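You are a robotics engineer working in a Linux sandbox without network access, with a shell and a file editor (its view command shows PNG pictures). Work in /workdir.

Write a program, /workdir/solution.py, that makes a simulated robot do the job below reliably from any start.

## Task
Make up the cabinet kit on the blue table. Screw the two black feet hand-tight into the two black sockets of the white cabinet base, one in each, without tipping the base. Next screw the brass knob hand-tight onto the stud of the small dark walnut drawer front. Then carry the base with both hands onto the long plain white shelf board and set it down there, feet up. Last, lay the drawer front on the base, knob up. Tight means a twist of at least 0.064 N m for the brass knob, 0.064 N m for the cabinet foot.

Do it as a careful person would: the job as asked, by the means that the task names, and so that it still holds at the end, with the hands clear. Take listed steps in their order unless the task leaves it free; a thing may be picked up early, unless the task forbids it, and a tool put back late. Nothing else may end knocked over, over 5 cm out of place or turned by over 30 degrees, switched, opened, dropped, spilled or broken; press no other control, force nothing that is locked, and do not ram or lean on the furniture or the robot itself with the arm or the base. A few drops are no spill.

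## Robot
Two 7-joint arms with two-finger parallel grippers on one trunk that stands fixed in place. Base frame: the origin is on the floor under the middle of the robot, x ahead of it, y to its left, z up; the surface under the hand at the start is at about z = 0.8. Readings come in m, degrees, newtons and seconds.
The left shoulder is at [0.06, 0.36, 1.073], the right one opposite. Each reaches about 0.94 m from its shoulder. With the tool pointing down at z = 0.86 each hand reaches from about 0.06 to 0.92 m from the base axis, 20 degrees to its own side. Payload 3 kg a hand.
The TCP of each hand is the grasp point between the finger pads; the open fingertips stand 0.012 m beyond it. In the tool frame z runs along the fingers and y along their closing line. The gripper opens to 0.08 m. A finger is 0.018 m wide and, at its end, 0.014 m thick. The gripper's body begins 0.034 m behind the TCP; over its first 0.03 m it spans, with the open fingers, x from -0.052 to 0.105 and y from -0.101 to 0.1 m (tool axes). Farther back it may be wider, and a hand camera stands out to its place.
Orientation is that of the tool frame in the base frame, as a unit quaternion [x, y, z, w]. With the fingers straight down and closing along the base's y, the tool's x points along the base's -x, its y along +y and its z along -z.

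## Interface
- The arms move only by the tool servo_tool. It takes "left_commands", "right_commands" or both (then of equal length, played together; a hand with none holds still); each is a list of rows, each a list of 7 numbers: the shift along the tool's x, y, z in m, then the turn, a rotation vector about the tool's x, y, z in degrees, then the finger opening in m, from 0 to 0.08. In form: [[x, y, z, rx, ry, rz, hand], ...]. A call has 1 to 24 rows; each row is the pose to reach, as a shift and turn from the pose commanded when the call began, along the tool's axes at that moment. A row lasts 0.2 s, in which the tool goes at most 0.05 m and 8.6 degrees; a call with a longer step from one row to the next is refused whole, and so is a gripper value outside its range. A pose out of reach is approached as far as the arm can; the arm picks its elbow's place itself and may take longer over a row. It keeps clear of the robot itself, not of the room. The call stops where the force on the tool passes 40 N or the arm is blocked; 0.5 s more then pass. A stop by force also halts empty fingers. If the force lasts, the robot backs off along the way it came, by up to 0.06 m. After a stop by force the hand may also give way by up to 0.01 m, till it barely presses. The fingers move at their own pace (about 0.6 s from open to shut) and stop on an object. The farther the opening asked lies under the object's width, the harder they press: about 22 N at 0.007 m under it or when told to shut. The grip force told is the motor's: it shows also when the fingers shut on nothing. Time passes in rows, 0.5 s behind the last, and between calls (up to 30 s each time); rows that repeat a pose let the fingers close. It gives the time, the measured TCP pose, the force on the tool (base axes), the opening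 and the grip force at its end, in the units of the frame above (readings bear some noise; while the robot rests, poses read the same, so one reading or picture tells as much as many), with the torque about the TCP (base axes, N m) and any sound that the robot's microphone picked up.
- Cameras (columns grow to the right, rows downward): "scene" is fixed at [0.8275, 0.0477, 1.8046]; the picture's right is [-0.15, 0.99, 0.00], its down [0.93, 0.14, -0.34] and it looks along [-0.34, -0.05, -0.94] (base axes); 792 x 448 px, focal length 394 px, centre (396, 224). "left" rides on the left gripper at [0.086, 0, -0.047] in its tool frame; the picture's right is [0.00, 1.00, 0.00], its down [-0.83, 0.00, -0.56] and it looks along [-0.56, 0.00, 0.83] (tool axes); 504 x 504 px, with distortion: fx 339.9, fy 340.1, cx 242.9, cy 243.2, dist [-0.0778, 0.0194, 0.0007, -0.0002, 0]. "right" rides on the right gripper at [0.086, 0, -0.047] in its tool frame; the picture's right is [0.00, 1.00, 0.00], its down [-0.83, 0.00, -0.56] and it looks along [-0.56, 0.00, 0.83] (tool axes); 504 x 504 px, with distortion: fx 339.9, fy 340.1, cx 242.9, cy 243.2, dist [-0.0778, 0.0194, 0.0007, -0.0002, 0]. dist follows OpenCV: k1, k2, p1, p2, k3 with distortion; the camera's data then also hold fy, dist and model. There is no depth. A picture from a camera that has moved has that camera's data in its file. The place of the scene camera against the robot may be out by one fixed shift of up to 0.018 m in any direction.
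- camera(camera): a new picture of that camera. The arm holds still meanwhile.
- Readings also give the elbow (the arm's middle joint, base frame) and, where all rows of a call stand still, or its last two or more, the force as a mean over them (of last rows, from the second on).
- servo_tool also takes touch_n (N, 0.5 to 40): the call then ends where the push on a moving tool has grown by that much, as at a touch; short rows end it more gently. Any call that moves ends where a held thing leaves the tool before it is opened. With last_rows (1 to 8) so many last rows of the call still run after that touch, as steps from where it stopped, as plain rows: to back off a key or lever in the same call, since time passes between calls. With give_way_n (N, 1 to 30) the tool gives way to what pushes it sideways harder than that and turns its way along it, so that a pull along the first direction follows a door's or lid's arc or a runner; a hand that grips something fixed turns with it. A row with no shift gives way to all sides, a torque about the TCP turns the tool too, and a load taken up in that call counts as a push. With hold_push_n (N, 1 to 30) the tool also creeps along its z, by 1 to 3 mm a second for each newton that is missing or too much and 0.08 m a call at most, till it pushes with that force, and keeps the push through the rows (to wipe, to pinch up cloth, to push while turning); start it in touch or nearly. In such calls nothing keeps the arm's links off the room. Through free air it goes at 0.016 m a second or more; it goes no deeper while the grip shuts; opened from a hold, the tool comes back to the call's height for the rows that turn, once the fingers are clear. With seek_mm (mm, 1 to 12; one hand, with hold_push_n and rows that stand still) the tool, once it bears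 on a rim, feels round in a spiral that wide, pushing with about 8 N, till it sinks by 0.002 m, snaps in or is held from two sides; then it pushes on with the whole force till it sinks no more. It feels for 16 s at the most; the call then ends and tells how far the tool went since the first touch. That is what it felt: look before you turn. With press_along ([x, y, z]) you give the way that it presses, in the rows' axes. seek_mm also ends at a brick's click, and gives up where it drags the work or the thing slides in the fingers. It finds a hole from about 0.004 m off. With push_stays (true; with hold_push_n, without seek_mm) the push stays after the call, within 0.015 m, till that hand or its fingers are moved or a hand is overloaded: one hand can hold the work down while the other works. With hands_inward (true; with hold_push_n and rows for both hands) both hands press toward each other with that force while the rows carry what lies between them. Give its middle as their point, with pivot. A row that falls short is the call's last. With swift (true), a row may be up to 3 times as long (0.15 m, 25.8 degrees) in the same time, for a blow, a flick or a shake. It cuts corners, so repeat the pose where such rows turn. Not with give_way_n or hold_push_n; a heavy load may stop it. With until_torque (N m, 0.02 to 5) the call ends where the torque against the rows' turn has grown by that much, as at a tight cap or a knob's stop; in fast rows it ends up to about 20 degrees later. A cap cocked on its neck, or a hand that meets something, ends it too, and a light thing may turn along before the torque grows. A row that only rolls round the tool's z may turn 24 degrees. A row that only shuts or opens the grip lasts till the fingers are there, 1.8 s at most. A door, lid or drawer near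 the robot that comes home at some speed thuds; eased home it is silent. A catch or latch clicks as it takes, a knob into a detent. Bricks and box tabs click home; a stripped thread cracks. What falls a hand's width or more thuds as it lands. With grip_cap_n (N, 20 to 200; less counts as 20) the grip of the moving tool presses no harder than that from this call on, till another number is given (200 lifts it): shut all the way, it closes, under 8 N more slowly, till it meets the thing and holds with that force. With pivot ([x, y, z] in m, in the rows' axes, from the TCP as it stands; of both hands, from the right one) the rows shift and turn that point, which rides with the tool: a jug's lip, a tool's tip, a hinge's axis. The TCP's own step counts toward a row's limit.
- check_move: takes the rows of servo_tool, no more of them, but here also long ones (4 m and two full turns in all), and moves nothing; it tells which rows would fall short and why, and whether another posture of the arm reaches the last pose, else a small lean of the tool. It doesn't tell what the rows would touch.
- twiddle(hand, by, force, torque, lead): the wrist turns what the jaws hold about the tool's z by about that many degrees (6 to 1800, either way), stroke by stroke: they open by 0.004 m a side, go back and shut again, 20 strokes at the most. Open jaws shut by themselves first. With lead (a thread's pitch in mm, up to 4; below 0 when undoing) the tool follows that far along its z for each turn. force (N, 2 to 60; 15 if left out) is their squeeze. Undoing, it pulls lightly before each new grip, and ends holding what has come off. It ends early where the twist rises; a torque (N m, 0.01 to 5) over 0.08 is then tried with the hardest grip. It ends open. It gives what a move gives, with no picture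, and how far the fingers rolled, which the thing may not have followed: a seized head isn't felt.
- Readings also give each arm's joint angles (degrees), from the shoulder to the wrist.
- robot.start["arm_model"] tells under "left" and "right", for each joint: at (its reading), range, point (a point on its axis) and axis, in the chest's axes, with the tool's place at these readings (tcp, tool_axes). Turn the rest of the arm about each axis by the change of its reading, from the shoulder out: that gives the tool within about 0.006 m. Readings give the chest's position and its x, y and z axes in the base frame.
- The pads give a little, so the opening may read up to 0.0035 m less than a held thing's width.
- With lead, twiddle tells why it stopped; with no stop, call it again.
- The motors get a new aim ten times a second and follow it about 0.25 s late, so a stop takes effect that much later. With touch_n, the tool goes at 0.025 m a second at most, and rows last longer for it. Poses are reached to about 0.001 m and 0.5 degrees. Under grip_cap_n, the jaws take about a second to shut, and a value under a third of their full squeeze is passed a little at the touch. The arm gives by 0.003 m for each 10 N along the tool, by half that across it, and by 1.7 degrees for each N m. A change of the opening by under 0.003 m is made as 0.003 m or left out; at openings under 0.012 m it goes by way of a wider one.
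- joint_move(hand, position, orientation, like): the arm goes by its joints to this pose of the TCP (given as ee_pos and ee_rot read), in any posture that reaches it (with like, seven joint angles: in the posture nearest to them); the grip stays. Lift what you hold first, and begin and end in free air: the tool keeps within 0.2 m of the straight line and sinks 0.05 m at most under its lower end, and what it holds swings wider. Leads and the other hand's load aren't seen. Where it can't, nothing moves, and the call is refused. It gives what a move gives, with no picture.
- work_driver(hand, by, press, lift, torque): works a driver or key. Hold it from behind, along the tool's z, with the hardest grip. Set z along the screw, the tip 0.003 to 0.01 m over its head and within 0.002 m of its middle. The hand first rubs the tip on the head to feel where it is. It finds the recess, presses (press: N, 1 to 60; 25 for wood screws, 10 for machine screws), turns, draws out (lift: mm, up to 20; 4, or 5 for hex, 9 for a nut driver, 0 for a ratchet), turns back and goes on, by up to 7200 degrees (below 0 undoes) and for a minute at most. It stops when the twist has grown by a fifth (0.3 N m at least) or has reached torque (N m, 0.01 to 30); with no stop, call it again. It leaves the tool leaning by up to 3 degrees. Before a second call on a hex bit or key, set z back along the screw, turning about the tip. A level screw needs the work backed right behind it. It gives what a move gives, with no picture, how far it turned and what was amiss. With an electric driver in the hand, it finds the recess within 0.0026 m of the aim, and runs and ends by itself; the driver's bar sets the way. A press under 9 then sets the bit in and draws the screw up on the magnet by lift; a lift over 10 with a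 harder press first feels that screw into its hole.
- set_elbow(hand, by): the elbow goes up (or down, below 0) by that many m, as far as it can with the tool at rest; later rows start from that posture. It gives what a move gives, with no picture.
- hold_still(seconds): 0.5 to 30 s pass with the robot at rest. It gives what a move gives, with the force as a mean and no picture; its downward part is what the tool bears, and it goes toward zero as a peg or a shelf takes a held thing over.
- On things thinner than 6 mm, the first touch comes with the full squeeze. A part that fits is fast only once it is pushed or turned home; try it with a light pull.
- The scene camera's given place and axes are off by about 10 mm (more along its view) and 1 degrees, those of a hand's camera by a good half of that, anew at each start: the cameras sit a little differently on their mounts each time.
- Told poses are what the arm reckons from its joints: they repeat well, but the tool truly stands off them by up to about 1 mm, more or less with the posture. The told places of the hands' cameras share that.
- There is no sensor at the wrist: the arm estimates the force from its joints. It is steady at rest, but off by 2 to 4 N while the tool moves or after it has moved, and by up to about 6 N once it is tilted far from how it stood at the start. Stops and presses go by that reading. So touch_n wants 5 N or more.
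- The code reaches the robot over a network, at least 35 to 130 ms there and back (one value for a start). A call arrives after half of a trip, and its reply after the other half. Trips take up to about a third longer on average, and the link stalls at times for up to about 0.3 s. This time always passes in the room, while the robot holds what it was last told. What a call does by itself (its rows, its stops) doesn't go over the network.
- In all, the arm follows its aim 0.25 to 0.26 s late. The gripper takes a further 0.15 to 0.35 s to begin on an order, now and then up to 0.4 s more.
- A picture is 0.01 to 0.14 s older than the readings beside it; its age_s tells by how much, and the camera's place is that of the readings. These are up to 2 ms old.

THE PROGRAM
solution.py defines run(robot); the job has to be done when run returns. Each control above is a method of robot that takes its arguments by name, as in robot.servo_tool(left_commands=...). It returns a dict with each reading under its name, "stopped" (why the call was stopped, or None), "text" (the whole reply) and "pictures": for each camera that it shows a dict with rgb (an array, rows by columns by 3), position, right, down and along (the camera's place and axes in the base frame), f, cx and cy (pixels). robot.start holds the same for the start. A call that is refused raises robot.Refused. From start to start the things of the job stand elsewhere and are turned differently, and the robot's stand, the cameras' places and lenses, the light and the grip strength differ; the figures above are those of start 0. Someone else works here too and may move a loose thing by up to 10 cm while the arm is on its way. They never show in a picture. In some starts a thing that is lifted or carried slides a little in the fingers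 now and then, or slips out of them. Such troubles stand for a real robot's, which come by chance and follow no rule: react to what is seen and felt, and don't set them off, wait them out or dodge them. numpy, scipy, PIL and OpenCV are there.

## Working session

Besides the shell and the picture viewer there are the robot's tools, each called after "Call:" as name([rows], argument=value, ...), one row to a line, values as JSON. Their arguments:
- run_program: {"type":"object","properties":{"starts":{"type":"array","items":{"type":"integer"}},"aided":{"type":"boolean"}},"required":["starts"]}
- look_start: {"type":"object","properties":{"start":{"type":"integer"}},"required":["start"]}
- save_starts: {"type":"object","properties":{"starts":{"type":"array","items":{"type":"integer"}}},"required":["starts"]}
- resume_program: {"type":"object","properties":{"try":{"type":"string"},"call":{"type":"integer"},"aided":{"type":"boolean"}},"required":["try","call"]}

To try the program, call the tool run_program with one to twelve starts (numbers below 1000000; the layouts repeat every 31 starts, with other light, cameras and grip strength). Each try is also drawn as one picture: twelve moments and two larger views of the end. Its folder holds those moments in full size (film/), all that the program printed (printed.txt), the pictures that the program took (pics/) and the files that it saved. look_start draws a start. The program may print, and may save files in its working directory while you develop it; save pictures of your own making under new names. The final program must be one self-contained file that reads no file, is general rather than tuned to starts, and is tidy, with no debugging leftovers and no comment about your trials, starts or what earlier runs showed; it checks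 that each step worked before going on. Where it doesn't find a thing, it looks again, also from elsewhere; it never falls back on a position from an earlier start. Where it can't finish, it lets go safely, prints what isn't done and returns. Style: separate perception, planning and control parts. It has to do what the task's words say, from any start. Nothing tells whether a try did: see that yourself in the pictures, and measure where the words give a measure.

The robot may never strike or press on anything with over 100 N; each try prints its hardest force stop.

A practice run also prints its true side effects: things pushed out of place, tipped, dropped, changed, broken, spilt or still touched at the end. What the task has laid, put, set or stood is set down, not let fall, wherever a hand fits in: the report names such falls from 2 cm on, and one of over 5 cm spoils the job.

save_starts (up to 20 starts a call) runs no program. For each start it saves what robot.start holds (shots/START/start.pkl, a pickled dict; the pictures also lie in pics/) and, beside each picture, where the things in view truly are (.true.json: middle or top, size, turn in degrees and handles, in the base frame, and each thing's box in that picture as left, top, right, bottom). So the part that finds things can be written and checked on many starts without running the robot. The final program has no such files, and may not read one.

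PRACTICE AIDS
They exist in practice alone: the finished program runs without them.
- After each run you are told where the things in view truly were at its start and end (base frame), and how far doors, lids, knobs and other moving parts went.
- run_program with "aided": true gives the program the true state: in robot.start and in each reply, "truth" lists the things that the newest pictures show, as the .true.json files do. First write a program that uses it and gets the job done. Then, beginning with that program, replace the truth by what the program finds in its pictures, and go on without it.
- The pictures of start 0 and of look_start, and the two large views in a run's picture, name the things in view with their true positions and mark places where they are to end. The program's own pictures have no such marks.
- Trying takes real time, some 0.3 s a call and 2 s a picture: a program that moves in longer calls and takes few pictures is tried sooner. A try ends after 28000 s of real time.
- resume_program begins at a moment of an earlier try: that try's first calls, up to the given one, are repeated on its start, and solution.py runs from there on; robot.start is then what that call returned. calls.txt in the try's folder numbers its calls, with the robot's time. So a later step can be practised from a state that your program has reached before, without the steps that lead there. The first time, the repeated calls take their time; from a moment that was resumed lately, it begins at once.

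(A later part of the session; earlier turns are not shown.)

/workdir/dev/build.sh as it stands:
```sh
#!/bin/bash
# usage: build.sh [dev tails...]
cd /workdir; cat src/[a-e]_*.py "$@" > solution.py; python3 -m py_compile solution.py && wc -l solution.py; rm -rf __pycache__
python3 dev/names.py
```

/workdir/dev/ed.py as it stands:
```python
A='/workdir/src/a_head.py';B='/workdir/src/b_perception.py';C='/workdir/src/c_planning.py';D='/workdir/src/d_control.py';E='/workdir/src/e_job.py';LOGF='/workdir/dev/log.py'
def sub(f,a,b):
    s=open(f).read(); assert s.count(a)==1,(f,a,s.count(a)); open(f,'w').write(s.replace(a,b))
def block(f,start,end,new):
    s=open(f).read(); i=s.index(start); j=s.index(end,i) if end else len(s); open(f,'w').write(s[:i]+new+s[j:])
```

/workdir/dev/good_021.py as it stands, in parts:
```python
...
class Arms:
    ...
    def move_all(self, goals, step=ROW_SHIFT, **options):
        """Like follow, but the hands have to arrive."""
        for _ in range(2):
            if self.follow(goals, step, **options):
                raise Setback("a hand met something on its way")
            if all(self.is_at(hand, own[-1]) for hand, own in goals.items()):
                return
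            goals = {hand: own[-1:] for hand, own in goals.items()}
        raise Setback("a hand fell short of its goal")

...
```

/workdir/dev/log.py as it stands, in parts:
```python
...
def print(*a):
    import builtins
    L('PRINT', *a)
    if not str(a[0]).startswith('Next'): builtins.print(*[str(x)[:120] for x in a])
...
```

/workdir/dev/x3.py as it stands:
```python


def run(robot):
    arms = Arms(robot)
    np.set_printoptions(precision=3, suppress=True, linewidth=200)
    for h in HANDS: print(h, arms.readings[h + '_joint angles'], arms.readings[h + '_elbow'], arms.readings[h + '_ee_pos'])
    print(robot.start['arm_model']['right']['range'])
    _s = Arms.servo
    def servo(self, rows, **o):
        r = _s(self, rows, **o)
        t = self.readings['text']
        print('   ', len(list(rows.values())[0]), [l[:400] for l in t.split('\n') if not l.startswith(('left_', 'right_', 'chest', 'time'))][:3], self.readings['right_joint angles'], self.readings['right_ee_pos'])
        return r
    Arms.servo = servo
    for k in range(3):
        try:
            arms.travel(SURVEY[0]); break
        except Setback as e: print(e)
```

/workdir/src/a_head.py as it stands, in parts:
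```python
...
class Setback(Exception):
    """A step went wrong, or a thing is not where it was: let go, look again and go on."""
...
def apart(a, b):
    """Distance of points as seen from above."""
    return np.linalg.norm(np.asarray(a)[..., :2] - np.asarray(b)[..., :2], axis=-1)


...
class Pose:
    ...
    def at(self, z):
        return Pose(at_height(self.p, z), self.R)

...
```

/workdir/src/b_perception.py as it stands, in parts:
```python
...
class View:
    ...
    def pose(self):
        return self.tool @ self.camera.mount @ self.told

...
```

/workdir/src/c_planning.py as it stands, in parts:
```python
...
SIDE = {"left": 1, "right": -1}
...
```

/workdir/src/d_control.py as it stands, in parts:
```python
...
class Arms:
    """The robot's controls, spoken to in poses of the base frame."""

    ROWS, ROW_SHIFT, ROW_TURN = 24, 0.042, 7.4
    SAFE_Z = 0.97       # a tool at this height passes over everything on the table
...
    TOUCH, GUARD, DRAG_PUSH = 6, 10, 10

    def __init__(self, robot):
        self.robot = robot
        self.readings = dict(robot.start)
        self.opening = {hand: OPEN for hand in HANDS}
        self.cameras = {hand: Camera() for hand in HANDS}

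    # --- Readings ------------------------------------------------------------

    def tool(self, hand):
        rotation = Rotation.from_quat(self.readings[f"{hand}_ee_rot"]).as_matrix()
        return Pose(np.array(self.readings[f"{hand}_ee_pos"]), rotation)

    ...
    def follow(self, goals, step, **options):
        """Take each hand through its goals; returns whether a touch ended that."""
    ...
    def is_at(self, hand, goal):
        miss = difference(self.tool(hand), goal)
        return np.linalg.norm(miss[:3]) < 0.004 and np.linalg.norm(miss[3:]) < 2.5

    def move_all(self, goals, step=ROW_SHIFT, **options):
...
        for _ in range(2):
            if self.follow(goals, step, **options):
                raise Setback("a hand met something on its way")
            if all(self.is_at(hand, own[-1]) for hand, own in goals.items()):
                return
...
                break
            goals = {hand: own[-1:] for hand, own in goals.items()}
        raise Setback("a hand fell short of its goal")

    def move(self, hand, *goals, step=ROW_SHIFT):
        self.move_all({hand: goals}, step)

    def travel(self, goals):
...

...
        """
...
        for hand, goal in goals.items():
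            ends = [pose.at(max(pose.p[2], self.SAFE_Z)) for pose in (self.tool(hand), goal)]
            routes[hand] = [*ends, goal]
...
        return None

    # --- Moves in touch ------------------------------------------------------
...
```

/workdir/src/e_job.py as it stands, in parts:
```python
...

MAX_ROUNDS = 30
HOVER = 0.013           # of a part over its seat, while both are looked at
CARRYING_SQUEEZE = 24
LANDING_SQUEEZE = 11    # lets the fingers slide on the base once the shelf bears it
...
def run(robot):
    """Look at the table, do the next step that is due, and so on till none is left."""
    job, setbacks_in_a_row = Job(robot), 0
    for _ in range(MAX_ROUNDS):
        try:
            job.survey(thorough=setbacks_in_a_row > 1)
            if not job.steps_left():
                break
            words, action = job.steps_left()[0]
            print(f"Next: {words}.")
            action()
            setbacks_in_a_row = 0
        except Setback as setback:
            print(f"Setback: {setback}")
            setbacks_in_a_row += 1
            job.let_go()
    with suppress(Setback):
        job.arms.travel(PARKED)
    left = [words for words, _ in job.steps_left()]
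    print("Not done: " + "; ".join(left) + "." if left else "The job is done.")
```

Call:
resume_program(try="032_start17", call=38, aided=true)

```text
start 17: the program ran to its end; ended at 83 s after 6 calls; force stops 0; side effects: none; picture: runs/033_start17/film.png
truly, at the start (base frame, m): upturned cabinet base middle [0.7, -0.1, 0.815], turned 180.0 degrees; walnut drawer front middle [0.731, 0.182, 0.809], turned 87.0 degrees; white cabinet shelf middle [0.35, -0.1, 0.808], turned 90.0 degrees; cabinet foot middle [0.63, -0.3, 0.839], turned 90.0 degrees; brass knob middle [0.65, 0.1, 0.814], turned 90.0 degrees; meter power button middle [0.62, 0.315, 0.836], slid to -0.0 (shut 0.0, open 0.003); moisture meter middle [0.591, 0.315, 0.814], turned 90.0 degrees; cabinet foot middle [0.78, -0.3, 0.839], turned 90.0 degrees; cordless driver battery middle [0.638, 0.47, 0.83], turned 90.0 degrees; cordless driver middle [0.53, 0.487, 0.83], turned 90.0 degrees; driver trigger middle [0.52, 0.505, 0.83], slid to -0.0 (shut 0.0, open 0.008)
truly, at the end (base frame, m): upturned cabinet base middle [0.7, -0.1, 0.815], turned 180.0 degrees; walnut drawer front middle [0.731, 0.182, 0.809], turned 87.0 degrees; white cabinet shelf middle [0.35, -0.1, 0.808], turned 90.0 degrees; brass knob middle [0.599, 0.197, 0.814], turned -93.0 degrees; meter power button middle [0.62, 0.315, 0.836], slid to -0.0 (shut 0.0, open 0.003); moisture meter middle [0.591, 0.315, 0.814], turned 90.0 degrees; first nail middle [0.342, 0.26, 0.854], slid to 0.0 (shut 0.0, open 0.02); nail batten middle [0.34, 0.32, 0.819], turned 92.0 degrees; cordless driver battery middle [0.638, 0.47, 0.83], turned 90.0 degrees; cordless driver middle [0.53, 0.487, 0.83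], turned 90.0 degrees
truly, parts that move: meter power button slides from 0 (shut) to 3 (open) mm: -0 at the start, -0 to -0 on the way, -0 at the end; driver trigger slides from 0 (shut) to 8 (open) mm: -0 at the start, -0 to -0 on the way, -0 at the end; fence lock lever turns from 0 (shut) to 70 (open) degrees: -0 at the start, -0 to -0 on the way, -0 at the end; driver chuck turns from 0 (shut) to 360 (open) degrees: -0 at the start, -0 to -0 on the way, -0 at the end; printer power button slides from 0 (shut) to 3 (open) mm: -0 at the start, -0 to -0 on the way, -0 at the end; tape cover turns from 0 (shut) to 100 (open) degrees: -0 at the start, -0 to -0 on the way, -0 at the end; first nail slides from 0 (shut) to 20 (open) mm: 0 at the start, 0 to 0 on the way, 0 at the end
left [25.0, -21.3, -28.2, 137.3, -10.9, 61.8, 3.6] [0.034, 0.415, 1.394] [0.5004, 0.4, 1.0792]
right [27.8, 44.1, 20.6, 93.8, -59.4, 24.9, -114.1] [0.2902, -0.206, 1.2459] [0.5818, 0.1848, 0.8732]
[[-164.0, 164.0], [-99.0, 99.0], [-164.0, 164.0], [6.0, 174.0], [-164.0, 164.0], [-33.0, 179.0], [-209.0, 119.0]]
    24 ['left hand out of reach, approached as far as the arm can: row 7 (row 7: the arm would meet the other arm; short by 0.018 m and 3.0 degrees)', "left joints allow a turn about the tool's z of: [0.0, -100.0]", "right joints allow a turn about the tool's z of: [0.0, -10.0]"] [16.4, 27.6, 31.5, 103.0, -36.2, 34.2, -113.1] [0.5721, 0.1392, 0.9973]
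a move was refused: row 1 steps farther than a row can; nothing moved
    24 ['left hand out of reach, approached as far as the arm can: row 2 (row 2: the arm would meet the other arm; short by 0.01 m and 1.0 degrees)', 'right hand out of reach, approached as far as the arm can: row 2 (row 2: the arm would meet the other arm; short by 0.008 m and 3.0 degrees)', "left joints allow a turn about the tool's z of: [10.0, -100.0]"] [15.6, 26.7, 31.9, 103.8, -34.6, 34.4, -112.2] [0.5709, 0.1336, 1.0001]
a move was refused: row 1 steps farther than a row can; nothing moved
    24 ['left hand out of reach, approached as far as the arm can: row 2 (row 2: the arm would meet the other arm; short by 0.01 m and 2.0 degrees)', "left joints allow a turn about the tool's z of: [0.0, -100.0]", "right joints allow a turn about the tool's z of: [0.0, -110.0]"] [13.9, 25.1, 32.9, 104.9, -30.3, 36.2, -110.4] [0.5693, 0.1216, 1.0066]
a move was refused: row 1 steps farther than a row can; nothing moved
```

```bash
cd /workdir/dev; cat > /tmp/e.py <<'EOF'
from ed import *
sub(D, '''    def travel(self, goals):
        """Take empty hands to their goals by way of the free air above the table."""
        routes = {}
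        for hand, goal in goals.items():
            ends = [pose.at(max(pose.p[2], self.SAFE_Z)) for pose in (self.tool(hand), goal)]
            routes[hand] = [*ends, goal]
        self.move_all(routes)
''', '''    def travel(self, goals):
        """Take both empty hands to their goals by way of the free air above the table.

        Where their ways come close, the hand that makes room goes first.
        """
        routes, offsets = {}, {}
        for hand, goal in goals.items():
            ends = [pose.at(max(pose.p[2], self.SAFE_Z)) for pose in (self.tool(hand), goal)]
            routes[hand] = [*ends, goal]
            offsets[hand] = [SIDE[hand] * pose.p[1] for pose in ends]
        if sum(map(min, offsets.values())) > self.HANDS_APART:
            return self.move_all(routes)
        for hand in sorted(routes, key=lambda hand: offsets[hand][0] - offsets[hand][1]):
            self.move(hand, *routes[hand])
        return None
''')
sub(D, '''    TOUCH, GUARD, DRAG_PUSH = 6, 10, 10
''', '''    HANDS_APART = 0.33  # hands that keep so far apart sideways may move at once
    TOUCH, GUARD, DRAG_PUSH = 6, 10, 10
''')
sub(D, '''        """Like follow, but the hands have to arrive."""
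        for _ in range(2):
            if self.follow(goals, step, **options):
                raise Setback("a hand met something on its way")
            if all(self.is_at(hand, own[-1]) for hand, own in goals.items()):
                return
            goals = {hand: own[-1:] for hand, own in goals.items()}
''', '''        """Like follow, but the hands have to arrive; a near miss is made up for once."""
        for _ in range(2):
            if self.follow(goals, step, **options):
                raise Setback("a hand met something on its way")
            if all(self.is_at(hand, own[-1]) for hand, own in goals.items()):
                return
            if any(apart(self.tool(hand).p, own[-1].p) > 0.03 for hand, own in goals.items()):
                break
            goals = {hand: own[-1:] for hand, own in goals.items()}
''')
EOF
python3 - < /tmp/e.py; cd ..; dev/build.sh dev/x3.py; cat src/b_perception.py
```

```text
1847 solution.py
undefined set() unused {'__matmul__', '__post_init__', '__init__'} long []

# =============================================================================
# Perception
# =============================================================================

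# How far a fit may stray from its guess: x, y, z in m, then turns about them in degrees.
FIXED = (1e-6, 1e-6, 1e-6, 1e-4, 1e-4, 1e-4)
TURNING = (1e-6, 1e-6, 1e-6, 0.3, 0.3, 0.3)
STANDING = (0.05, 0.05, 1e-5, 1e-3, 1e-3, 1e-3)
UPRIGHT = (0.05, 0.05, 0.02, 1e-3, 1e-3, 1e-3)
FLAT = (0.05, 0.05, 1e-5, 1e-3, 1e-3, 20)
LEVEL = (0.05, 0.05, 0.001, 1e-3, 1e-3, 20)
SWINGING = (0.05, 0.05, 1e-5, 30, 30, 1e-3)
FREE = (0.05, 0.05, 0.02, 30, 30, 30)

COARSE = (24, 16, 12, 8, 5, 3, 2.5, 2.5)      # edge search ranges of a fit's rounds, px
FINE = (10, 6, 4, 2.5, 2.5, 2.5)

CELL = 0.004                                   # of the maps of the table
MAP_X, MAP_Y = np.arange(0.10, 1.08, CELL), np.arange(-0.62, 0.62, CELL)
MAP_XY = np.stack(np.meshgrid(MAP_X, MAP_Y, indexing="ij"), axis=-1)
CLUTTER_HEIGHT = 0.055                         # taken for all that is neither table nor kit


def map_index(points):
    points = np.asarray(points)
    return tuple(np.clip(np.rint((points[..., k] - axis[0]) / CELL).astype(int), 0, len(axis) - 1)
                 for k, axis in enumerate((MAP_X, MAP_Y)))


def fill(image, points, value):
    """Paint the convex hull of (column, row) points."""
    fine = np.rint(np.clip(points, -1e4, 1e4) * 16).astype(np.int32, order="C")
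    cv2.fillConvexPoly(image, cv2.convexHull(fine), value, shift=4)


def fill_map(image, points, value):
    fill(image, (points[:, 1::-1] - [MAP_Y[0], MAP_X[0]]) / CELL, value)


def grown(image, radius):
    size = 2 * round(radius) + 1
    return cv2.dilate(image, cv2.getStructuringElement(cv2.MORPH_ELLIPSE, (size, size)))


def opened(image, size):
    return cv2.morphologyEx(image.astype(np.uint8), cv2.MORPH_OPEN, np.ones((size, size), np.uint8))


def sample(image, pixels):
    return ndimage.map_coordinates(image, [pixels[..., 1], pixels[..., 0]], order=1)


class Camera:
    """What has been learnt of a hand camera: its colour cast, and how it is off its told place."""

    TABLE_HUE = np.array([0.87, 1.0, 1.15])
    WHITE = 180.0

    def __init__(self):
        self.gains = None
        self.mount = Pose(np.zeros(3))      # in the tool frame
        self.placed = self.aimed = False    # whether the mount's shift and its turn are known

    def balance(self, rgb):
        """The first picture sets the gains: its bluish part is table, its bright part shelf."""
        if self.gains is None:
            pixels = cv2.blur(rgb, (7, 7))[::3, ::3].reshape(-1, 3)
            pixels = pixels[pixels[:, 1] > 60]
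            warmth = np.log((pixels[:, 0] + 1) / (pixels[:, 2] + 1))
            table = np.median(pixels[np.abs(warmth - np.percentile(warmth, 15)) < 0.08], axis=0)
            level = self.WHITE / np.percentile(pixels[:, 1], 93)
            self.gains = (level * self.TABLE_HUE * table[1] / table).astype(np.float32)
        return rgb * self.gains


class View:
    """A hand camera's picture, undistorted and sorted into the colours of the kit."""

    def __init__(self, picture, camera, tool, opening):
        self.camera, self.tool = camera, tool
        axes = np.array([picture["right"], picture["down"], picture["along"]]).T
        told = Pose(np.array(picture["position"]), Rotation.from_matrix(axes).as_matrix())
        self.told = tool.inverse() @ told
        self.f, self.centre = picture["f"], np.array([picture["cx"], picture["cy"]])
        pinhole = np.array([[self.f, 0, picture["cx"]], [0, self.f, picture["cy"]], [0, 0, 1]])
        lens = pinhole.copy()
        lens[1, 1] = picture.get("fy", self.f)
        rgb = cv2.undistort(np.asarray(picture["rgb"], np.float32), lens,
                            np.array(picture.get("dist", np.zeros(5)), float), None, pinhole)
        self.rgb = camera.balance(rgb)
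        self.frame = np.pad(np.ones_like(rgb[3:-3, 3:-3, 0]), 3)
        self.clear = self.frame.copy()
        self._sort_colours()
        if not camera.placed:
            place_camera(self, opening)
        self._hide_fingers(opening)

    @property
    def pose(self):
        return self.tool @ self.camera.mount @ self.told

    def _sort_colours(self):
        """masks tell where each colour is; contrasts fall sharply at that colour's outline."""
        red, green, blue = cv2.split(cv2.GaussianBlur(self.rgb, (0, 0), 0.8) + 6)
        warmth, yellow = np.log(red / blue), np.log(green / np.sqrt(red * blue))
        brass = (warmth > 0.3) & (yellow > 0.07)
        table = (warmth < -0.14) & (green > 42) & (np.abs(yellow) < 0.08)
        walnut = (warmth > 0.1) & (yellow < 0.05) & (green < 140) & (red > 1.08 * green)
        grey = ~(brass | table | walnut) & (warmth < 0.25)
        groove = cv2.morphologyEx(np.log(blue), cv2.MORPH_BLACKHAT, np.ones((7, 7), np.uint8))
        masks = dict(brass=brass, table=table, walnut=walnut, groove=grown(groove, 1) > 0.12,
                     black=grey & (green < 115), white=grey & (green > 100))
        self.masks = {name: mask.astype(np.float32) for name, mask in masks.items()}
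        self.contrasts = dict(white=red, black=-70 * np.log(blue + 4), brass=2 * (green - blue),
                              walnut=2 * (red - blue) - 0.3 * blue)

    def _hide_fingers(self, opening):
        margin = 0.001 if self.camera.placed else 0.01
        sections = [(0.012, -0.001, 0.014), (-0.005, -0.001, 0.016), (-0.04, 0.006, 0.03)]
        for side, stretch in product((-1, 1), (sections[:2], sections[1:])):
            corners = [(x * (0.009 + margin), side * (opening / 2 + y), z + margin)
                       for z, inner, outer in stretch
                       for y in (inner - margin, outer + margin) for x in (-1, 1)]
            fill(self.clear, self.project(self.tool.apply(corners)), 0)
        body = list(product((-0.02, 0.02), (-0.1, 0.1), (-0.033 + margin, -0.06)))
        fill(self.clear, self.project(self.tool.apply(body)), 0)

    def silhouette(self, shape, pose):
        image = np.zeros(self.clear.shape, np.uint8)
        for piece in shape:
            fill(image, self.project(pose.apply(piece.vertices)), 1)
        return image

    def without(self, things):
        """This view with the places of some (shape, pose) pairs left out."""
        view = copy(self)
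        for shape, pose in things:
            view.clear = view.clear * (1 - grown(self.silhouette(shape, pose), 4))
        return view

    def without_colour(self, colour):
        view = copy(self)
        view.clear = self.clear * (1 - grown(opened(self.masks[colour], 7), 5))
        return view

    def with_fingers(self):
        view = copy(self)
        view.clear = self.frame
        return view

    def project(self, points):
        local = self.pose.inverse().apply(points)
        return self.centre + self.f * local[..., :2] / np.maximum(local[..., 2:], 1e-4)

    def on_level(self, pixel, z):
        """The point at height z that a pixel shows."""
        pose = self.pose
        ray = pose.R @ np.append((np.asarray(pixel) - self.centre) / self.f, 1)
        return pose.p + ray * (z - pose.p[2]) / ray[2]

    def pixels_per_metre(self, point):
        return self.f / max(self.pose.inverse().apply(point)[2], 1e-3)


def outline(view, shape, pose):
    """Yield for each piece its colour, its visible outline points and their normals in the picture."""
    eye = pose.inverse().apply(view.pose.p)
    for piece in shape:
        rays = piece.points - eye
        chosen = np.flatnonzero(np.sum(rays * piece.face_a, 1) * np.sum(rays * piece.face_b, 1) < 0)
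        for other in shape:
            if other is not piece and len(chosen):
                until = np.inf if other.colour == piece.colour else 0.999
                chosen = chosen[~other.crossed_by(eye, rays[chosen], until)]
        outward = np.cross(piece.tangents[chosen], rays[chosen])
        outward *= np.sign(np.sum(outward * (piece.face_a + piece.face_b)[chosen], 1))[:, None]
        normals = (outward @ pose.R.T @ view.pose.R)[:, :2]
        normals /= np.linalg.norm(normals, axis=1, keepdims=True) + 1e-12
        points = pose.apply(piece.points[chosen])
        seen = sample(view.clear, view.project(points)) > 0.99
        if seen.any():
            yield piece.colour, points[seen], normals[seen]


def edge_offsets(view, colour, points, normals, span):
    """How many px outward of each outline point the colour's edge lies; NaN where there is none."""
    steps = np.arange(-span - 2, span + 2.01, 0.5)
    pixels = view.project(points)[:, None] + steps[:, None] * normals[:, None]
    contrast, mask = sample(view.contrasts[colour], pixels), sample(view.masks[colour], pixels)
    fall = contrast[:, 2:-4] - contrast[:, 4:-2]
    before, here, after = fall[:, :-2], fall[:, 1:-1], fall[:, 2:]
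    steps = steps[4:-4]
    merit = (here * (here >= before) * (here > after) * mask[:, :-8] * (1 - 0.7 * mask[:, 8:])
             * sample(view.clear, pixels[:, 8:]) * (1 - 0.5 * np.abs(steps) / span))
    best = np.arange(len(points)), merit.argmax(axis=1)
    bend = np.maximum(2 * here[best] - before[best] - after[best], 1e-6)
    offsets = steps[best[1]] + 0.25 * (after[best] - before[best]) / bend
    return np.where(merit[best] > 2.5, offsets, np.nan)


def edge_equations(views, shape, pose, span):
    """The edge offsets of all views, and how they change with the pose and with the camera's mount."""
    offsets, slopes = [np.zeros(0)], [np.zeros((0, 12))]
    for view in views:
        camera = view.pose
        for colour, points, normals in outline(view, shape, pose):
            local = camera.inverse().apply(points)
            depth = local[:, 2:]
            inward = -np.sum(normals * local[:, :2], 1, keepdims=True) / depth
            by_local = view.f / depth * np.hstack([normals, inward])
            by_world = by_local @ camera.R.T
            offsets.append(edge_offsets(view, colour, points, normals, span))
            by_turn, by_swing = (np.radians(np.cross(points - centre, by_world))
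                                 for centre in (pose.p, view.tool.p))
            slopes.append(np.hstack([by_world, by_turn,
                                     -by_world @ view.tool.R, -by_swing @ view.tool.R]))
    return np.concatenate(offsets), np.vstack(slopes)


def difference(pose, origin):
    return np.concatenate([pose.p - origin.p, turn_vector(pose.R @ origin.R.T)])


def stepped(pose, step):
    return Pose(pose.p + step[:3], turn(step[3:]) @ pose.R)


def fit(views, shape, guess, play, spans=COARSE, mount_play=()):
    """Move a shape till its outline lies on the pictures' edges; with mount_play, the camera too.

    Returns the pose and the share of the outline that the pictures bear out.
    """
    pose, camera = guess, views[0].camera
    mount_guess, play = camera.mount, np.array(play + mount_play)
    for span in spans:
        offsets, slopes = edge_equations(views, shape, pose, span)
        found = np.isfinite(offsets)
        if found.sum() < 10:
            return pose, 0.0
        offsets, slopes = offsets[found], slopes[found, :len(play)] * play
        strayed = np.append(difference(pose, guess), difference(camera.mount, mount_guess))[:len(play)]
        step = np.zeros(len(play))
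        for scale in (span, span / 2, span / 4, span / 4):
            weighted = slopes.T / (1 + ((offsets - slopes @ step) / scale) ** 2)
            step = np.linalg.solve(weighted @ slopes + np.eye(len(play)),
                                   weighted @ offsets - strayed / play)
        step *= play
        pose = stepped(pose, step[:6])
        if mount_play:
            camera.mount = stepped(camera.mount, step[6:])
    offsets, _ = edge_equations(views, shape, pose, spans[-1])
    return pose, float(np.sum(np.abs(offsets) < 0.7 * spans[-1]) / max(len(offsets), 20))


def place_camera(view, opening):
    """Find the shift of a camera's mount from where its picture shows the finger pads."""
    pads, camera = pad_shape(opening), view.camera
    _, points, normals = zip(*outline(view, pads, view.tool))
    points, normals = np.vstack(points)[::3], np.vstack(normals)[::3]
    shifts = np.mgrid[-0.025:0.025:0.0012, -0.018:0.018:0.0012, -0.03:0.03:0.0012].reshape(3, -1).T
    pixels = view.project(points - (shifts @ view.tool.R.T)[:, None])
    darkness = cv2.GaussianBlur(view.contrasts["black"], (0, 0), 2)
    fall = sample(darkness, pixels - 4 * normals) - sample(darkness, pixels + 4 * normals)
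    merit = np.clip(fall, -40, 40) * sample(view.masks["black"], pixels - 4 * normals)
    camera.mount = Pose(shifts[merit.sum(axis=1).argmax()])
    _, score = fit([view], pads, view.tool, FIXED, FINE, (0.01, 0.01, 0.01, 0.3, 0.02, 0.3))
    camera.placed = score > 0.55
    if not camera.placed:
        camera.mount = Pose(np.zeros(3))


def aim_cameras(views):
    """Find the turn of each camera's mount from how the bare base looks from different sides."""
    for camera in {view.camera for view in views if view.camera.placed and not view.camera.aimed}:
        mount = camera.mount
        own = [view for view in views if view.camera is camera]
        guess = next(match_board(views, BASE.bare, TABLE_Z))
        camera.aimed = fit(own, BASE.bare, guess, FLAT, COARSE, TURNING)[1] > 0.6
        if not camera.aimed:
            camera.mount = mount


def best_fit(views, shape, guesses, play):
    return max((fit(views, shape, guess, play) for guess in guesses), key=lambda found: found[1])


def find_again(views, name, shape, guesses, play=LEVEL):
    """The exact pose of a thing that should be near one of the guesses; unless FREE, at their height."""
    pose, score = best_fit(views, shape, guesses, play)
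    if score < 0.4 or (play is not FREE and abs(pose.p[2] - guesses[0].p[2]) > 0.008):
        raise Setback(f"the {name} is not where it was")
    return pose if play is FREE else pose.at(guesses[0].p[2])


@dataclass
class Scene:
    """Where the things were last seen, and which seats have their part screwed in."""
    poses: dict = field(default_factory=dict)
    fitted: dict = field(default_factory=lambda: {board: [] for board in BOARDS})
    loose: dict = field(default_factory=lambda: {FOOT: [], KNOB: []})
    clutter: np.ndarray = field(default_factory=lambda: np.zeros(MAP_XY.shape[:2], np.uint8))
    from_joint: np.ndarray = field(default_factory=lambda: np.ones(MAP_XY.shape[:2]))

    def shape(self, board):
        return sum((board.fittings[seat] for seat in self.fitted[board]), board.bare)

    def free_seats(self, board):
        return [seat for seat in range(len(board.seats)) if seat not in self.fitted[board]]

    def seat(self, board, seat):
        return self.poses[board] @ Pose(board.seats[seat])

    def things(self, *but):
        """The (shape, pose) pairs of the kit, but for those with the poses given."""
        things = [(self.shape(board), pose) for board, pose in self.poses.items()]
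        things += [(part.shape, pose) for part, poses in self.loose.items() for pose in poses]
        return [(shape, pose) for shape, pose in things if pose not in but]

    def relief(self, *but, under=np.inf):
        """A map of heights. With under, only what begins below that height counts."""
        heights = (TABLE_Z + CLUTTER_HEIGHT * self.clutter).astype(np.float32)
        solids = [pose.apply(piece.vertices) for shape, pose in self.things(*but) for piece in shape]
        for solid in sorted(solids, key=lambda points: points[:, 2].max()):
            if solid[:, 2].min() < under:
                fill_map(heights, solid, float(solid[:, 2].max()))
        return heights

    def support(self, points, boards=BOARDS):
        """The height of the table, or of the board that lies there."""
        heights = np.full(np.shape(points)[:-1], TABLE_Z)
        for board in boards:
            pose = self.poses[board]
            over = board.inset(pose, points) > 0
            heights = np.maximum(heights, over * (pose.p[2] + board.size[2]))
        return heights

    def lies_on(self, board, lower):
        pose, under = self.poses.get(board), self.poses.get(lower)
        return (pose is not None and pose.tilt < 3 and abs(pose.p[2] - under.p[2] - lower.size[2]) < 0.006
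                and lower.inset(under, board.rim(pose)).min() > -0.004)


def colour_map(views, colour, z):
    """For each cell at height z: in how many views it has that colour, and in how many it is seen."""
    points = np.dstack([MAP_XY, np.full(MAP_XY.shape[:2], z)])
    votes = seen = 0
    for view in views:
        pixels = view.project(points)
        votes = votes + sample(view.masks[colour] * view.clear, pixels)
        seen = seen + sample(view.clear, pixels)
    return votes, seen


def table_top(views):
    """The cells within the outline of the blue table."""
    top = opened(colour_map(views, "table", TABLE_Z)[0] > 0.5, 9)
    if top.any():
        fill(top, np.argwhere(top)[:, ::-1], 1)
    return grown(top, 0.03 / CELL) > 0


def match_board(views, shape, z):
    """Yield the level poses at which a shape's plan matches the maps of its colours, the best first."""
    on_table, yaws = table_top(views), np.arange(0, 360, 4)
    half = int(apart(vertices_of(shape), ORIGIN.p).max() / CELL) + 6
    merits = np.zeros((len(yaws), *on_table.shape), np.float32)
    for piece in shape:
        votes, seen = colour_map(views, piece.colour, z + piece.vertices[:, 2].max())
        evidence = np.where(on_table, (2 * votes - seen) / np.maximum(seen, 1), -1)
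        for yaw, merit in zip(yaws, merits):
            inside = np.zeros((2 * half + 1, 2 * half + 1), np.float32)
            fill(inside, (piece.vertices @ turn(UP * yaw).T)[:, 1::-1] / CELL + half, 1)
            around = grown(inside, 4) - inside
            merit += cv2.filter2D(evidence, -1, inside / inside.sum() - 0.5 * around / around.sum())
    for _ in range(3):
        k, *cell = np.unravel_index(merits.argmax(), merits.shape)
        yield level_pose(MAP_XY[tuple(cell)], z, yaws[k])
        alike = np.abs(wrap(yaws - yaws[k], 180)) < 20
        merits[alike[:, None, None] & (apart(MAP_XY, MAP_XY[tuple(cell)]) < 0.04)] = -np.inf


def find_board(views, scene, board):
    """A board on the table or on the boards found before it, level or not; None if it isn't seen.

    Where both ways round look alike, it is taken to lie the way that it last did.
    """
    lower, shape, last = BOARDS[:BOARDS.index(board)], scene.shape(board), scene.poses.get(board)
    landmarks = shape if board is BASE else board.bare
    if board is not FRONT:
        views = [view.without_colour("walnut") for view in views]
    guesses = list(match_board(views, landmarks, TABLE_Z))
    z = float(scene.support(guesses[0].p, lower))
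    if z > TABLE_Z:
        guesses = list(match_board(views, landmarks, z))
    pose, score = best_fit(views, shape, [level_pose(guess.p, scene.support(guess.p, lower), guess.yaw)
                                          for guess in guesses + [last] if guess], FLAT)
    if last:
        other = fit(views, shape, pose.turned(UP * 180, pose.p), FLAT)
        pose, score = max((pose, score), other, key=lambda found: found[1] + 0.08 * (
            abs(wrap(found[0].yaw - last.yaw)) < 90))
    if scene.support(board.rim(pose), lower).max() > TABLE_Z or score < 0.7:
        askew, askew_score = fit(views, shape, pose, FREE)
        if askew_score > score + 0.1 and (askew.tilt > 2.5 or abs(askew.p[2] - pose.p[2]) > 0.007):
            pose, score = askew, askew_score
    return pose if score > 0.58 else None


def resting_poses(part, point, z):
    """A part upright, upside down, then lying in all directions, with its middle over a point."""
    vertices, poses = vertices_of(part.shape), []
    for tilt, way in [(0, 0), (180, 0), *product([part.lying_tilt], range(0, 360, 15))]:
        rotation = turn(tilt * direction(way))
        origin = point - rotation[:, 2] * 0.75 * part.head
        poses.append(Pose(at_height(origin, z - (vertices @ rotation[2]).min()), rotation))
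    return poses


def overlap(silhouette, region, clear):
    return np.sum(silhouette * region * clear) / max(np.sum(np.maximum(silhouette, region) * clear), 1)


def likeness(views, part, pose):
    """How well the part's colour fills its silhouette and no more; one view in three may be blocked."""
    shares = []
    for view in views:
        silhouette = view.silhouette(part.shape, pose)
        if sample(view.clear, view.project(pose.apply(vertices_of(part.shape)))).mean() > 0.7:
            around = grown(silhouette, 0.25 * part.width * view.pixels_per_metre(pose.p))
            blurred = grown(silhouette, 1) * grown(1 - silhouette, 1)
            shares.append(overlap(silhouette, view.masks[part.colour] * around, view.clear * (1 - blurred)))
    shares = sorted(shares)[len(shares) // 3:]
    return sum(shares) / (len(shares) + 0.2)


def part_blobs(view, scene, part, waist):
    """Yield the patches of a picture that have the part's colour and size, each with its place.

    Patches are cut apart where they are narrower than waist.
    """
    scale = view.pixels_per_metre(view.on_level(view.centre, TABLE_Z + part.width / 2))
    mask = opened(view.masks[part.colour] * view.clear, 5)
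    count, labels = cv2.connectedComponents(1 - grown(1 - mask, scale * waist / 2))
    for label in range(1, count):
        blob = grown(np.uint8(labels == label), scale * waist / 2)
        centroid = np.argwhere(blob).mean(axis=0)[::-1]
        point = view.on_level(centroid, TABLE_Z + part.width / 2)
        size = np.sqrt(blob.sum()) / view.pixels_per_metre(point)
        on_map = MAP_X[0] < point[0] < MAP_X[-1] and MAP_Y[0] < point[1] < MAP_Y[-1]
        if on_map and 0.55 < size / part.width < 2.0:
            yield blob, centroid, float(scene.support(point))


def guess_part(view, part, blob, centroid, z):
    """The poses on either end, and the best lying pose, that would explain a patch."""
    poses = []
    for pose in resting_poses(part, np.zeros(3), z):
        middle = pose.apply(UP * 0.75 * part.head)
        poses.append(pose.shifted(view.on_level(centroid, middle[2]) - middle))
    return *poses[:2], max(poses[2:], key=lambda pose: overlap(
        view.silhouette(part.shape, pose), blob, view.clear))


def gap_under(scene, part, pose):
    points = pose.apply(vertices_of(part.shape))
    contact = points[points[:, 2] < points[:, 2].min() + 0.001].mean(axis=0)
    return contact[2] - float(scene.support(contact))


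def part_candidates(views, scene, part, waist):
    """Yield (merit, pose) for every pose at rest that explains a patch; one upright may be on a seat."""
    for view in views:
        for blob in part_blobs(view, scene, part, waist):
            for guess in guess_part(view, part, *blob):
                pose, _ = fit(views, part.shape, guess, UPRIGHT if guess.on_end else FREE, COARSE[1:])
                lowest = -0.007 if pose.tilt < 45 else -0.015
                highest = 0.007 if pose.tilt > 135 else 0.022
                if lowest < (gap := gap_under(scene, part, pose)) < highest:
                    propped = gap > 0.007 or abs(pose.tilt - guess.tilt) > 18
                    yield likeness(views, part, pose) - 0.05 * propped - 0.02 * (pose.tilt > 1), pose


def find_parts(views, scene, part, count):
    """Up to count loose parts. One that isn't seen at once may touch something of its own colour."""
    fittings = [(scene.shape(board)[1:], pose) for board, pose in scene.poses.items()]
    views, found = [view.without(fittings) for view in views], []
    for waist in (0, 0.7 * part.width):
        for merit, pose in sorted(part_candidates(views, scene, part, waist), key=lambda pair: -pair[0]):
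            distinct = all(apart(part.head_of(pose), part.head_of(other)) > 0.7 * part.width
                           for other in found)
            if merit > 0.68 and distinct:
                found.append(settled(scene, part, pose))
        if len(found) >= count:
            break
    return found[:count]


def settled(scene, part, pose):
    """A part's pose, put exactly on end on what it stands on, or no flatter than it can lie."""
    z = float(scene.support(pose.p))
    if pose.tilt < 12:
        return level_pose(pose.p, z if pose.p[2] < z + 0.007 else pose.p[2])
    if pose.tilt > 135:
        return Pose(at_height(part.head_of(pose), z + part.profile[-1][1]), turn((180, 0, 0)))
    pose = pose.turned(lean_of(pose.axis) * min(part.lying_tilt / pose.tilt - 1, 0), part.head_of(pose))
    return pose.shifted(-UP * np.clip(gap_under(scene, part, pose), -0.008, 0))


def find_clutter(views, scene):
    """The cells that no view shows as bare table, and that are no part of the kit."""
    kit = grown((Scene(scene.poses, scene.fitted, scene.loose).relief() > TABLE_Z + 0.001)
                .astype(np.uint8), 3)
    votes, _ = colour_map(views, "table", TABLE_Z)
    _, seen = colour_map([view.without(scene.things()) for view in views], "table", TABLE_Z)
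    shaded = (seen < 0.5) & (grown(kit, 0.05 / CELL) > 0)
    return opened((votes < 0.5) & (kit == 0) & ~shaded, 4)


def find_joint(views, scene):
    """Each cell's distance from the straight groove in which two table tops meet."""
    votes, seen = colour_map(views, "groove", TABLE_Z)
    groove = (votes > 0.4 * seen) & (grown(scene.relief(), 4) < TABLE_Z + 0.001)
    lines = cv2.HoughLines(groove.astype(np.uint8), 1, np.radians(0.5), round(0.2 / CELL))
    if lines is None:
        return scene.from_joint
    (offset, angle), (rows, columns) = lines.reshape(-1, 2)[0], np.indices(groove.shape)
    return CELL * np.abs(columns * np.cos(angle) + rows * np.sin(angle) - offset)


def read_scene(views, scene):
    """Bring the scene up to date from views of the whole table; returns what wasn't found."""
    if not scene.fitted[BASE]:
        aim_cameras(views)
    for board in BOARDS:
        pose = find_board(views, scene, board)
        if pose is None:
            return [board]
        scene.poses[board] = pose
    missing = []
    for board in (BASE, FRONT):
        count = len(scene.free_seats(board))
        scene.loose[board.part] = find_parts(views, scene, board.part, count) if count else []
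        if len(scene.loose[board.part]) < count:
            missing.append(board.part)
    scene.clutter = find_clutter(views, scene)
    scene.from_joint = find_joint(views, scene)
    return missing


def find_stud(view, front):
    """The root of the stud, from its bright end; failing that, the middle of the drawer front."""
    tip = front.apply(STUD + UP * STUD_LENGTH)
    scale, expected = view.pixels_per_metre(tip), view.project(tip)
    rows, columns = np.indices(view.clear.shape)
    near = np.hypot(columns - expected[0], rows - expected[1]) < 0.004 * scale
    near &= view.clear > 0
    shine = cv2.GaussianBlur(view.rgb[..., 2], (0, 0), 1)[near]
    if len(shine) == 0 or shine.max() < np.median(shine) + 25:
        return front.apply(STUD)
    weights = np.maximum(shine - (shine.max() + np.median(shine)) / 2, 0)
    pixel = [np.average(axis[near], weights=weights) for axis in (columns, rows)]
    return view.on_level(pixel, tip[2]) - UP * STUD_LENGTH


def turned_with(scene, board, seat, least, most):
    """Guesses for a board that has turned clockwise about a seat, by an angle in this range."""
    return [scene.poses[board].turned(-UP * angle, scene.seat(board, seat).p)
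            for angle in np.arange(least, most + 1, 3.5)]


def find_seat(view, scene, board, seat):
    """The exact place of a seat, from close by."""
    pose = scene.poses[board] = find_again([view], board.name, scene.shape(board), [scene.poses[board]])
    if board is FRONT:
        return find_stud(view, pose)
    return find_again([view], "socket", SOCKET_SHAPES[seat], [pose], STANDING).apply(SOCKETS[seat])


def find_held(view, part, assumed):
    """A part's pose in the tool frame; it may have slid between the pads, or swung about them."""
    if part.colour != "black":
        view = view.with_fingers()
    guesses = [view.tool @ assumed.turned((0, swing, 0), np.zeros(3)).shifted(UP * slide)
               for slide, swing in product((0, 0.006, 0.012), (0, -12, 12, -25, 25))]
    pose = find_again([view], part.name, part.shape_in_hand, guesses, FREE)
    if abs(pose.p[2] - guesses[0].p[2]) < 0.003:
        pose, _ = fit([view], part.shape_in_hand, pose.at(guesses[0].p[2]), SWINGING, FINE)
    return view.tool.inverse() @ pose
```

Call:
resume_program(try="032_start17", call=38, aided=true)

```text
start 17: the program ran to its end; ended at 91 s after 3 calls; force stops 0; side effects: none; picture: runs/034_start17/film.png
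truly, at the start (base frame, m): upturned cabinet base middle [0.7, -0.1, 0.815], turned 180.0 degrees; walnut drawer front middle [0.731, 0.182, 0.809], turned 87.0 degrees; white cabinet shelf middle [0.35, -0.1, 0.808], turned 90.0 degrees; cabinet foot middle [0.63, -0.3, 0.839], turned 90.0 degrees; brass knob middle [0.65, 0.1, 0.814], turned 90.0 degrees; meter power button middle [0.62, 0.315, 0.836], slid to -0.0 (shut 0.0, open 0.003); moisture meter middle [0.591, 0.315, 0.814], turned 90.0 degrees; cabinet foot middle [0.78, -0.3, 0.839], turned 90.0 degrees; cordless driver battery middle [0.638, 0.47, 0.83], turned 90.0 degrees; cordless driver middle [0.53, 0.487, 0.83], turned 90.0 degrees; driver trigger middle [0.52, 0.505, 0.83], slid to -0.0 (shut 0.0, open 0.008)
truly, at the end (base frame, m): upturned cabinet base middle [0.7, -0.1, 0.815], turned 180.0 degrees; walnut drawer front middle [0.731, 0.182, 0.809], turned 87.0 degrees; white cabinet shelf middle [0.35, -0.1, 0.808], turned 90.0 degrees; cabinet foot middle [0.63, -0.3, 0.839], turned 90.0 degrees; brass knob middle [0.599, 0.197, 0.814], turned -93.0 degrees; meter power button middle [0.62, 0.315, 0.836], slid to -0.0 (shut 0.0, open 0.003); moisture meter middle [0.591, 0.315, 0.814], turned 90.0 degrees; nail batten middle [0.34, 0.32, 0.819], turned 92.0 degrees
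truly, parts that move: meter power button slides from 0 (shut) to 3 (open) mm: -0 at the start, -0 to -0 on the way, -0 at the end; driver trigger slides from 0 (shut) to 8 (open) mm: -0 at the start, -0 to -0 on the way, -0 at the end; driver direction slider slides from 0 (shut) to 20 (open) mm: 10 at the start, 10 to 10 on the way, 10 at the end; driver chuck turns from 0 (shut) to 360 (open) degrees: -0 at the start, -0 to -0 on the way, -0 at the end; cordless driver battery release turns from 0 (shut) to 12 (open) degrees: -0 at the start, -0 to -0 on the way, -0 at the end; printer power button slides from 0 (shut) to 3 (open) mm: -0 at the start, -0 to -0 on the way, -0 at the end; tape cover turns from 0 (shut) to 100 (open) degrees: -0 at the start, -0 to -0 on the way, -0 at the end
left [25.0, -21.3, -28.2, 137.3, -10.9, 61.8, 3.6] [0.034, 0.415, 1.394] [0.5004, 0.4, 1.0792]
right [27.8, 44.1, 20.6, 93.8, -59.4, 24.9, -114.1] [0.2902, -0.206, 1.2459] [0.5818, 0.1848, 0.8732]
[[-164.0, 164.0], [-99.0, 99.0], [-164.0, 164.0], [6.0, 174.0], [-164.0, 164.0], [-33.0, 179.0], [-209.0, 119.0]]
    24 ["right joints allow a turn about the tool's z of: [170.0, -150.0]"] [1.3, 3.5, 29.3, 108.3, 7.1, 72.3, -59.8] [0.5339, -0.0567, 1.1114]
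    17 ["right joints allow a turn about the tool's z of: [100.0, -220.0]"] [-5.9, 4.5, 18.4, 89.5, 6.6, 119.2, 14.4] [0.4998, -0.2396, 1.2195]
    8 ["left joints allow a turn about the tool's z of: [220.0, -100.0]"] [-5.9, 4.5, 18.4, 89.4, 6.6, 119.3, 14.3] [0.4996, -0.2402, 1.2206]
```

```bash
cd /workdir/dev; cat > /tmp/e.py <<'EOF'
from ed import *
sub(D, '''            return self.move_all(routes)
        for hand in sorted(routes, key=lambda hand: offsets[hand][0] - offsets[hand][1]):
            self.move(hand, *routes[hand])
        return None
''', '''            self.move_all(routes)
        else:
            for hand in sorted(routes, key=lambda hand: offsets[hand][0] - offsets[hand][1]):
                self.move(hand, *routes[hand])
''')
sub(E, '''        except Setback as setback:
            print(f"Setback: {setback}")
''', '''        except (Setback, *MISREADINGS) as setback:
            print(f"Setback: {setback}")
''')
sub(E, '''MAX_ROUNDS = 30
''', '''MAX_ROUNDS = 30
MISREADINGS = (ArithmeticError, LookupError, ValueError, cv2.error)     # from pictures that make no sense
''')
EOF
python3 - < /tmp/e.py; cd ..; dev/build.sh dev/log.py; cat dev/st.py
```

```text
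1923 solution.py
undefined set() unused {'__init__', '__post_init__', '__matmul__'} long []
"""one-paragraph statistics of runs"""
import sys,re,glob,ast
for f in sorted(sum((glob.glob(f'/workdir/runs/{a}*/log.txt') for a in sys.argv[1:]),[])):
    L=open(f).read().split('\n'); o=[]; sc={}; n=0; tilt=0; stage=''; like=[]
    for l in L:
        m=re.match(r'  \[(\d+)\]',l)
        if m: n=int(m[1])
        if l.startswith('PRINT Next'): stage=l.split()[2]
        if m:=re.match(r'    again (\S+) ([\d.]+)',l): sc[m[1]]=min(sc.get(m[1],1),float(m[2]))
        elif m:=re.match(r'    held \[(.*?)\] tilt ([\d.]+)',l):
            v=[float(x) for x in m[1].split()]
            if max(map(abs,v))>2.5 or float(m[2])>1.2: o.append(f'held{v}/{m[2]}'.replace(' ',''))
        elif m:=re.match(r'    touch (\S+)',l): o.append('t'+m[1])
        elif m:=re.match(r'    turned (\S+) Tz (\S+)',l): o.append(f'{float(m[1]):.0f}'+('!' if float(m[2])>0.55 else ''))
        elif m:=re.match(r'      truth base .*\] \S+ (\d+)',l): tilt=max(tilt,int(m[1])) if stage=='screw' else tilt
        elif l.startswith(('PRINT Setback','    AGAIN','PRINT Not')): o.append(f'<{n} {l.strip().replace("PRINT ","")[:95]}>')
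        elif l.startswith(('swing','drag','stand_up','retighten','carry_base','lay_front','is_attached','    ->')): o.append(l.split()[-1] if '->' in l else l.split()[0].upper()[:5])
        elif l.startswith('  scene'):
            like+=map(float,re.findall(r'like ([\d.]+)',l))
            if not l.startswith('  scene []'): o.append(f'<{n} missing {l.split("]")[0][9:]}>')
    print(f.split('/')[-2],' '.join(o),'| min',*[f'{k} {v}' for k,v in sc.items() if v<0.75],'like',min(like,default=0),'tilt' if tilt else '',tilt or '')
```

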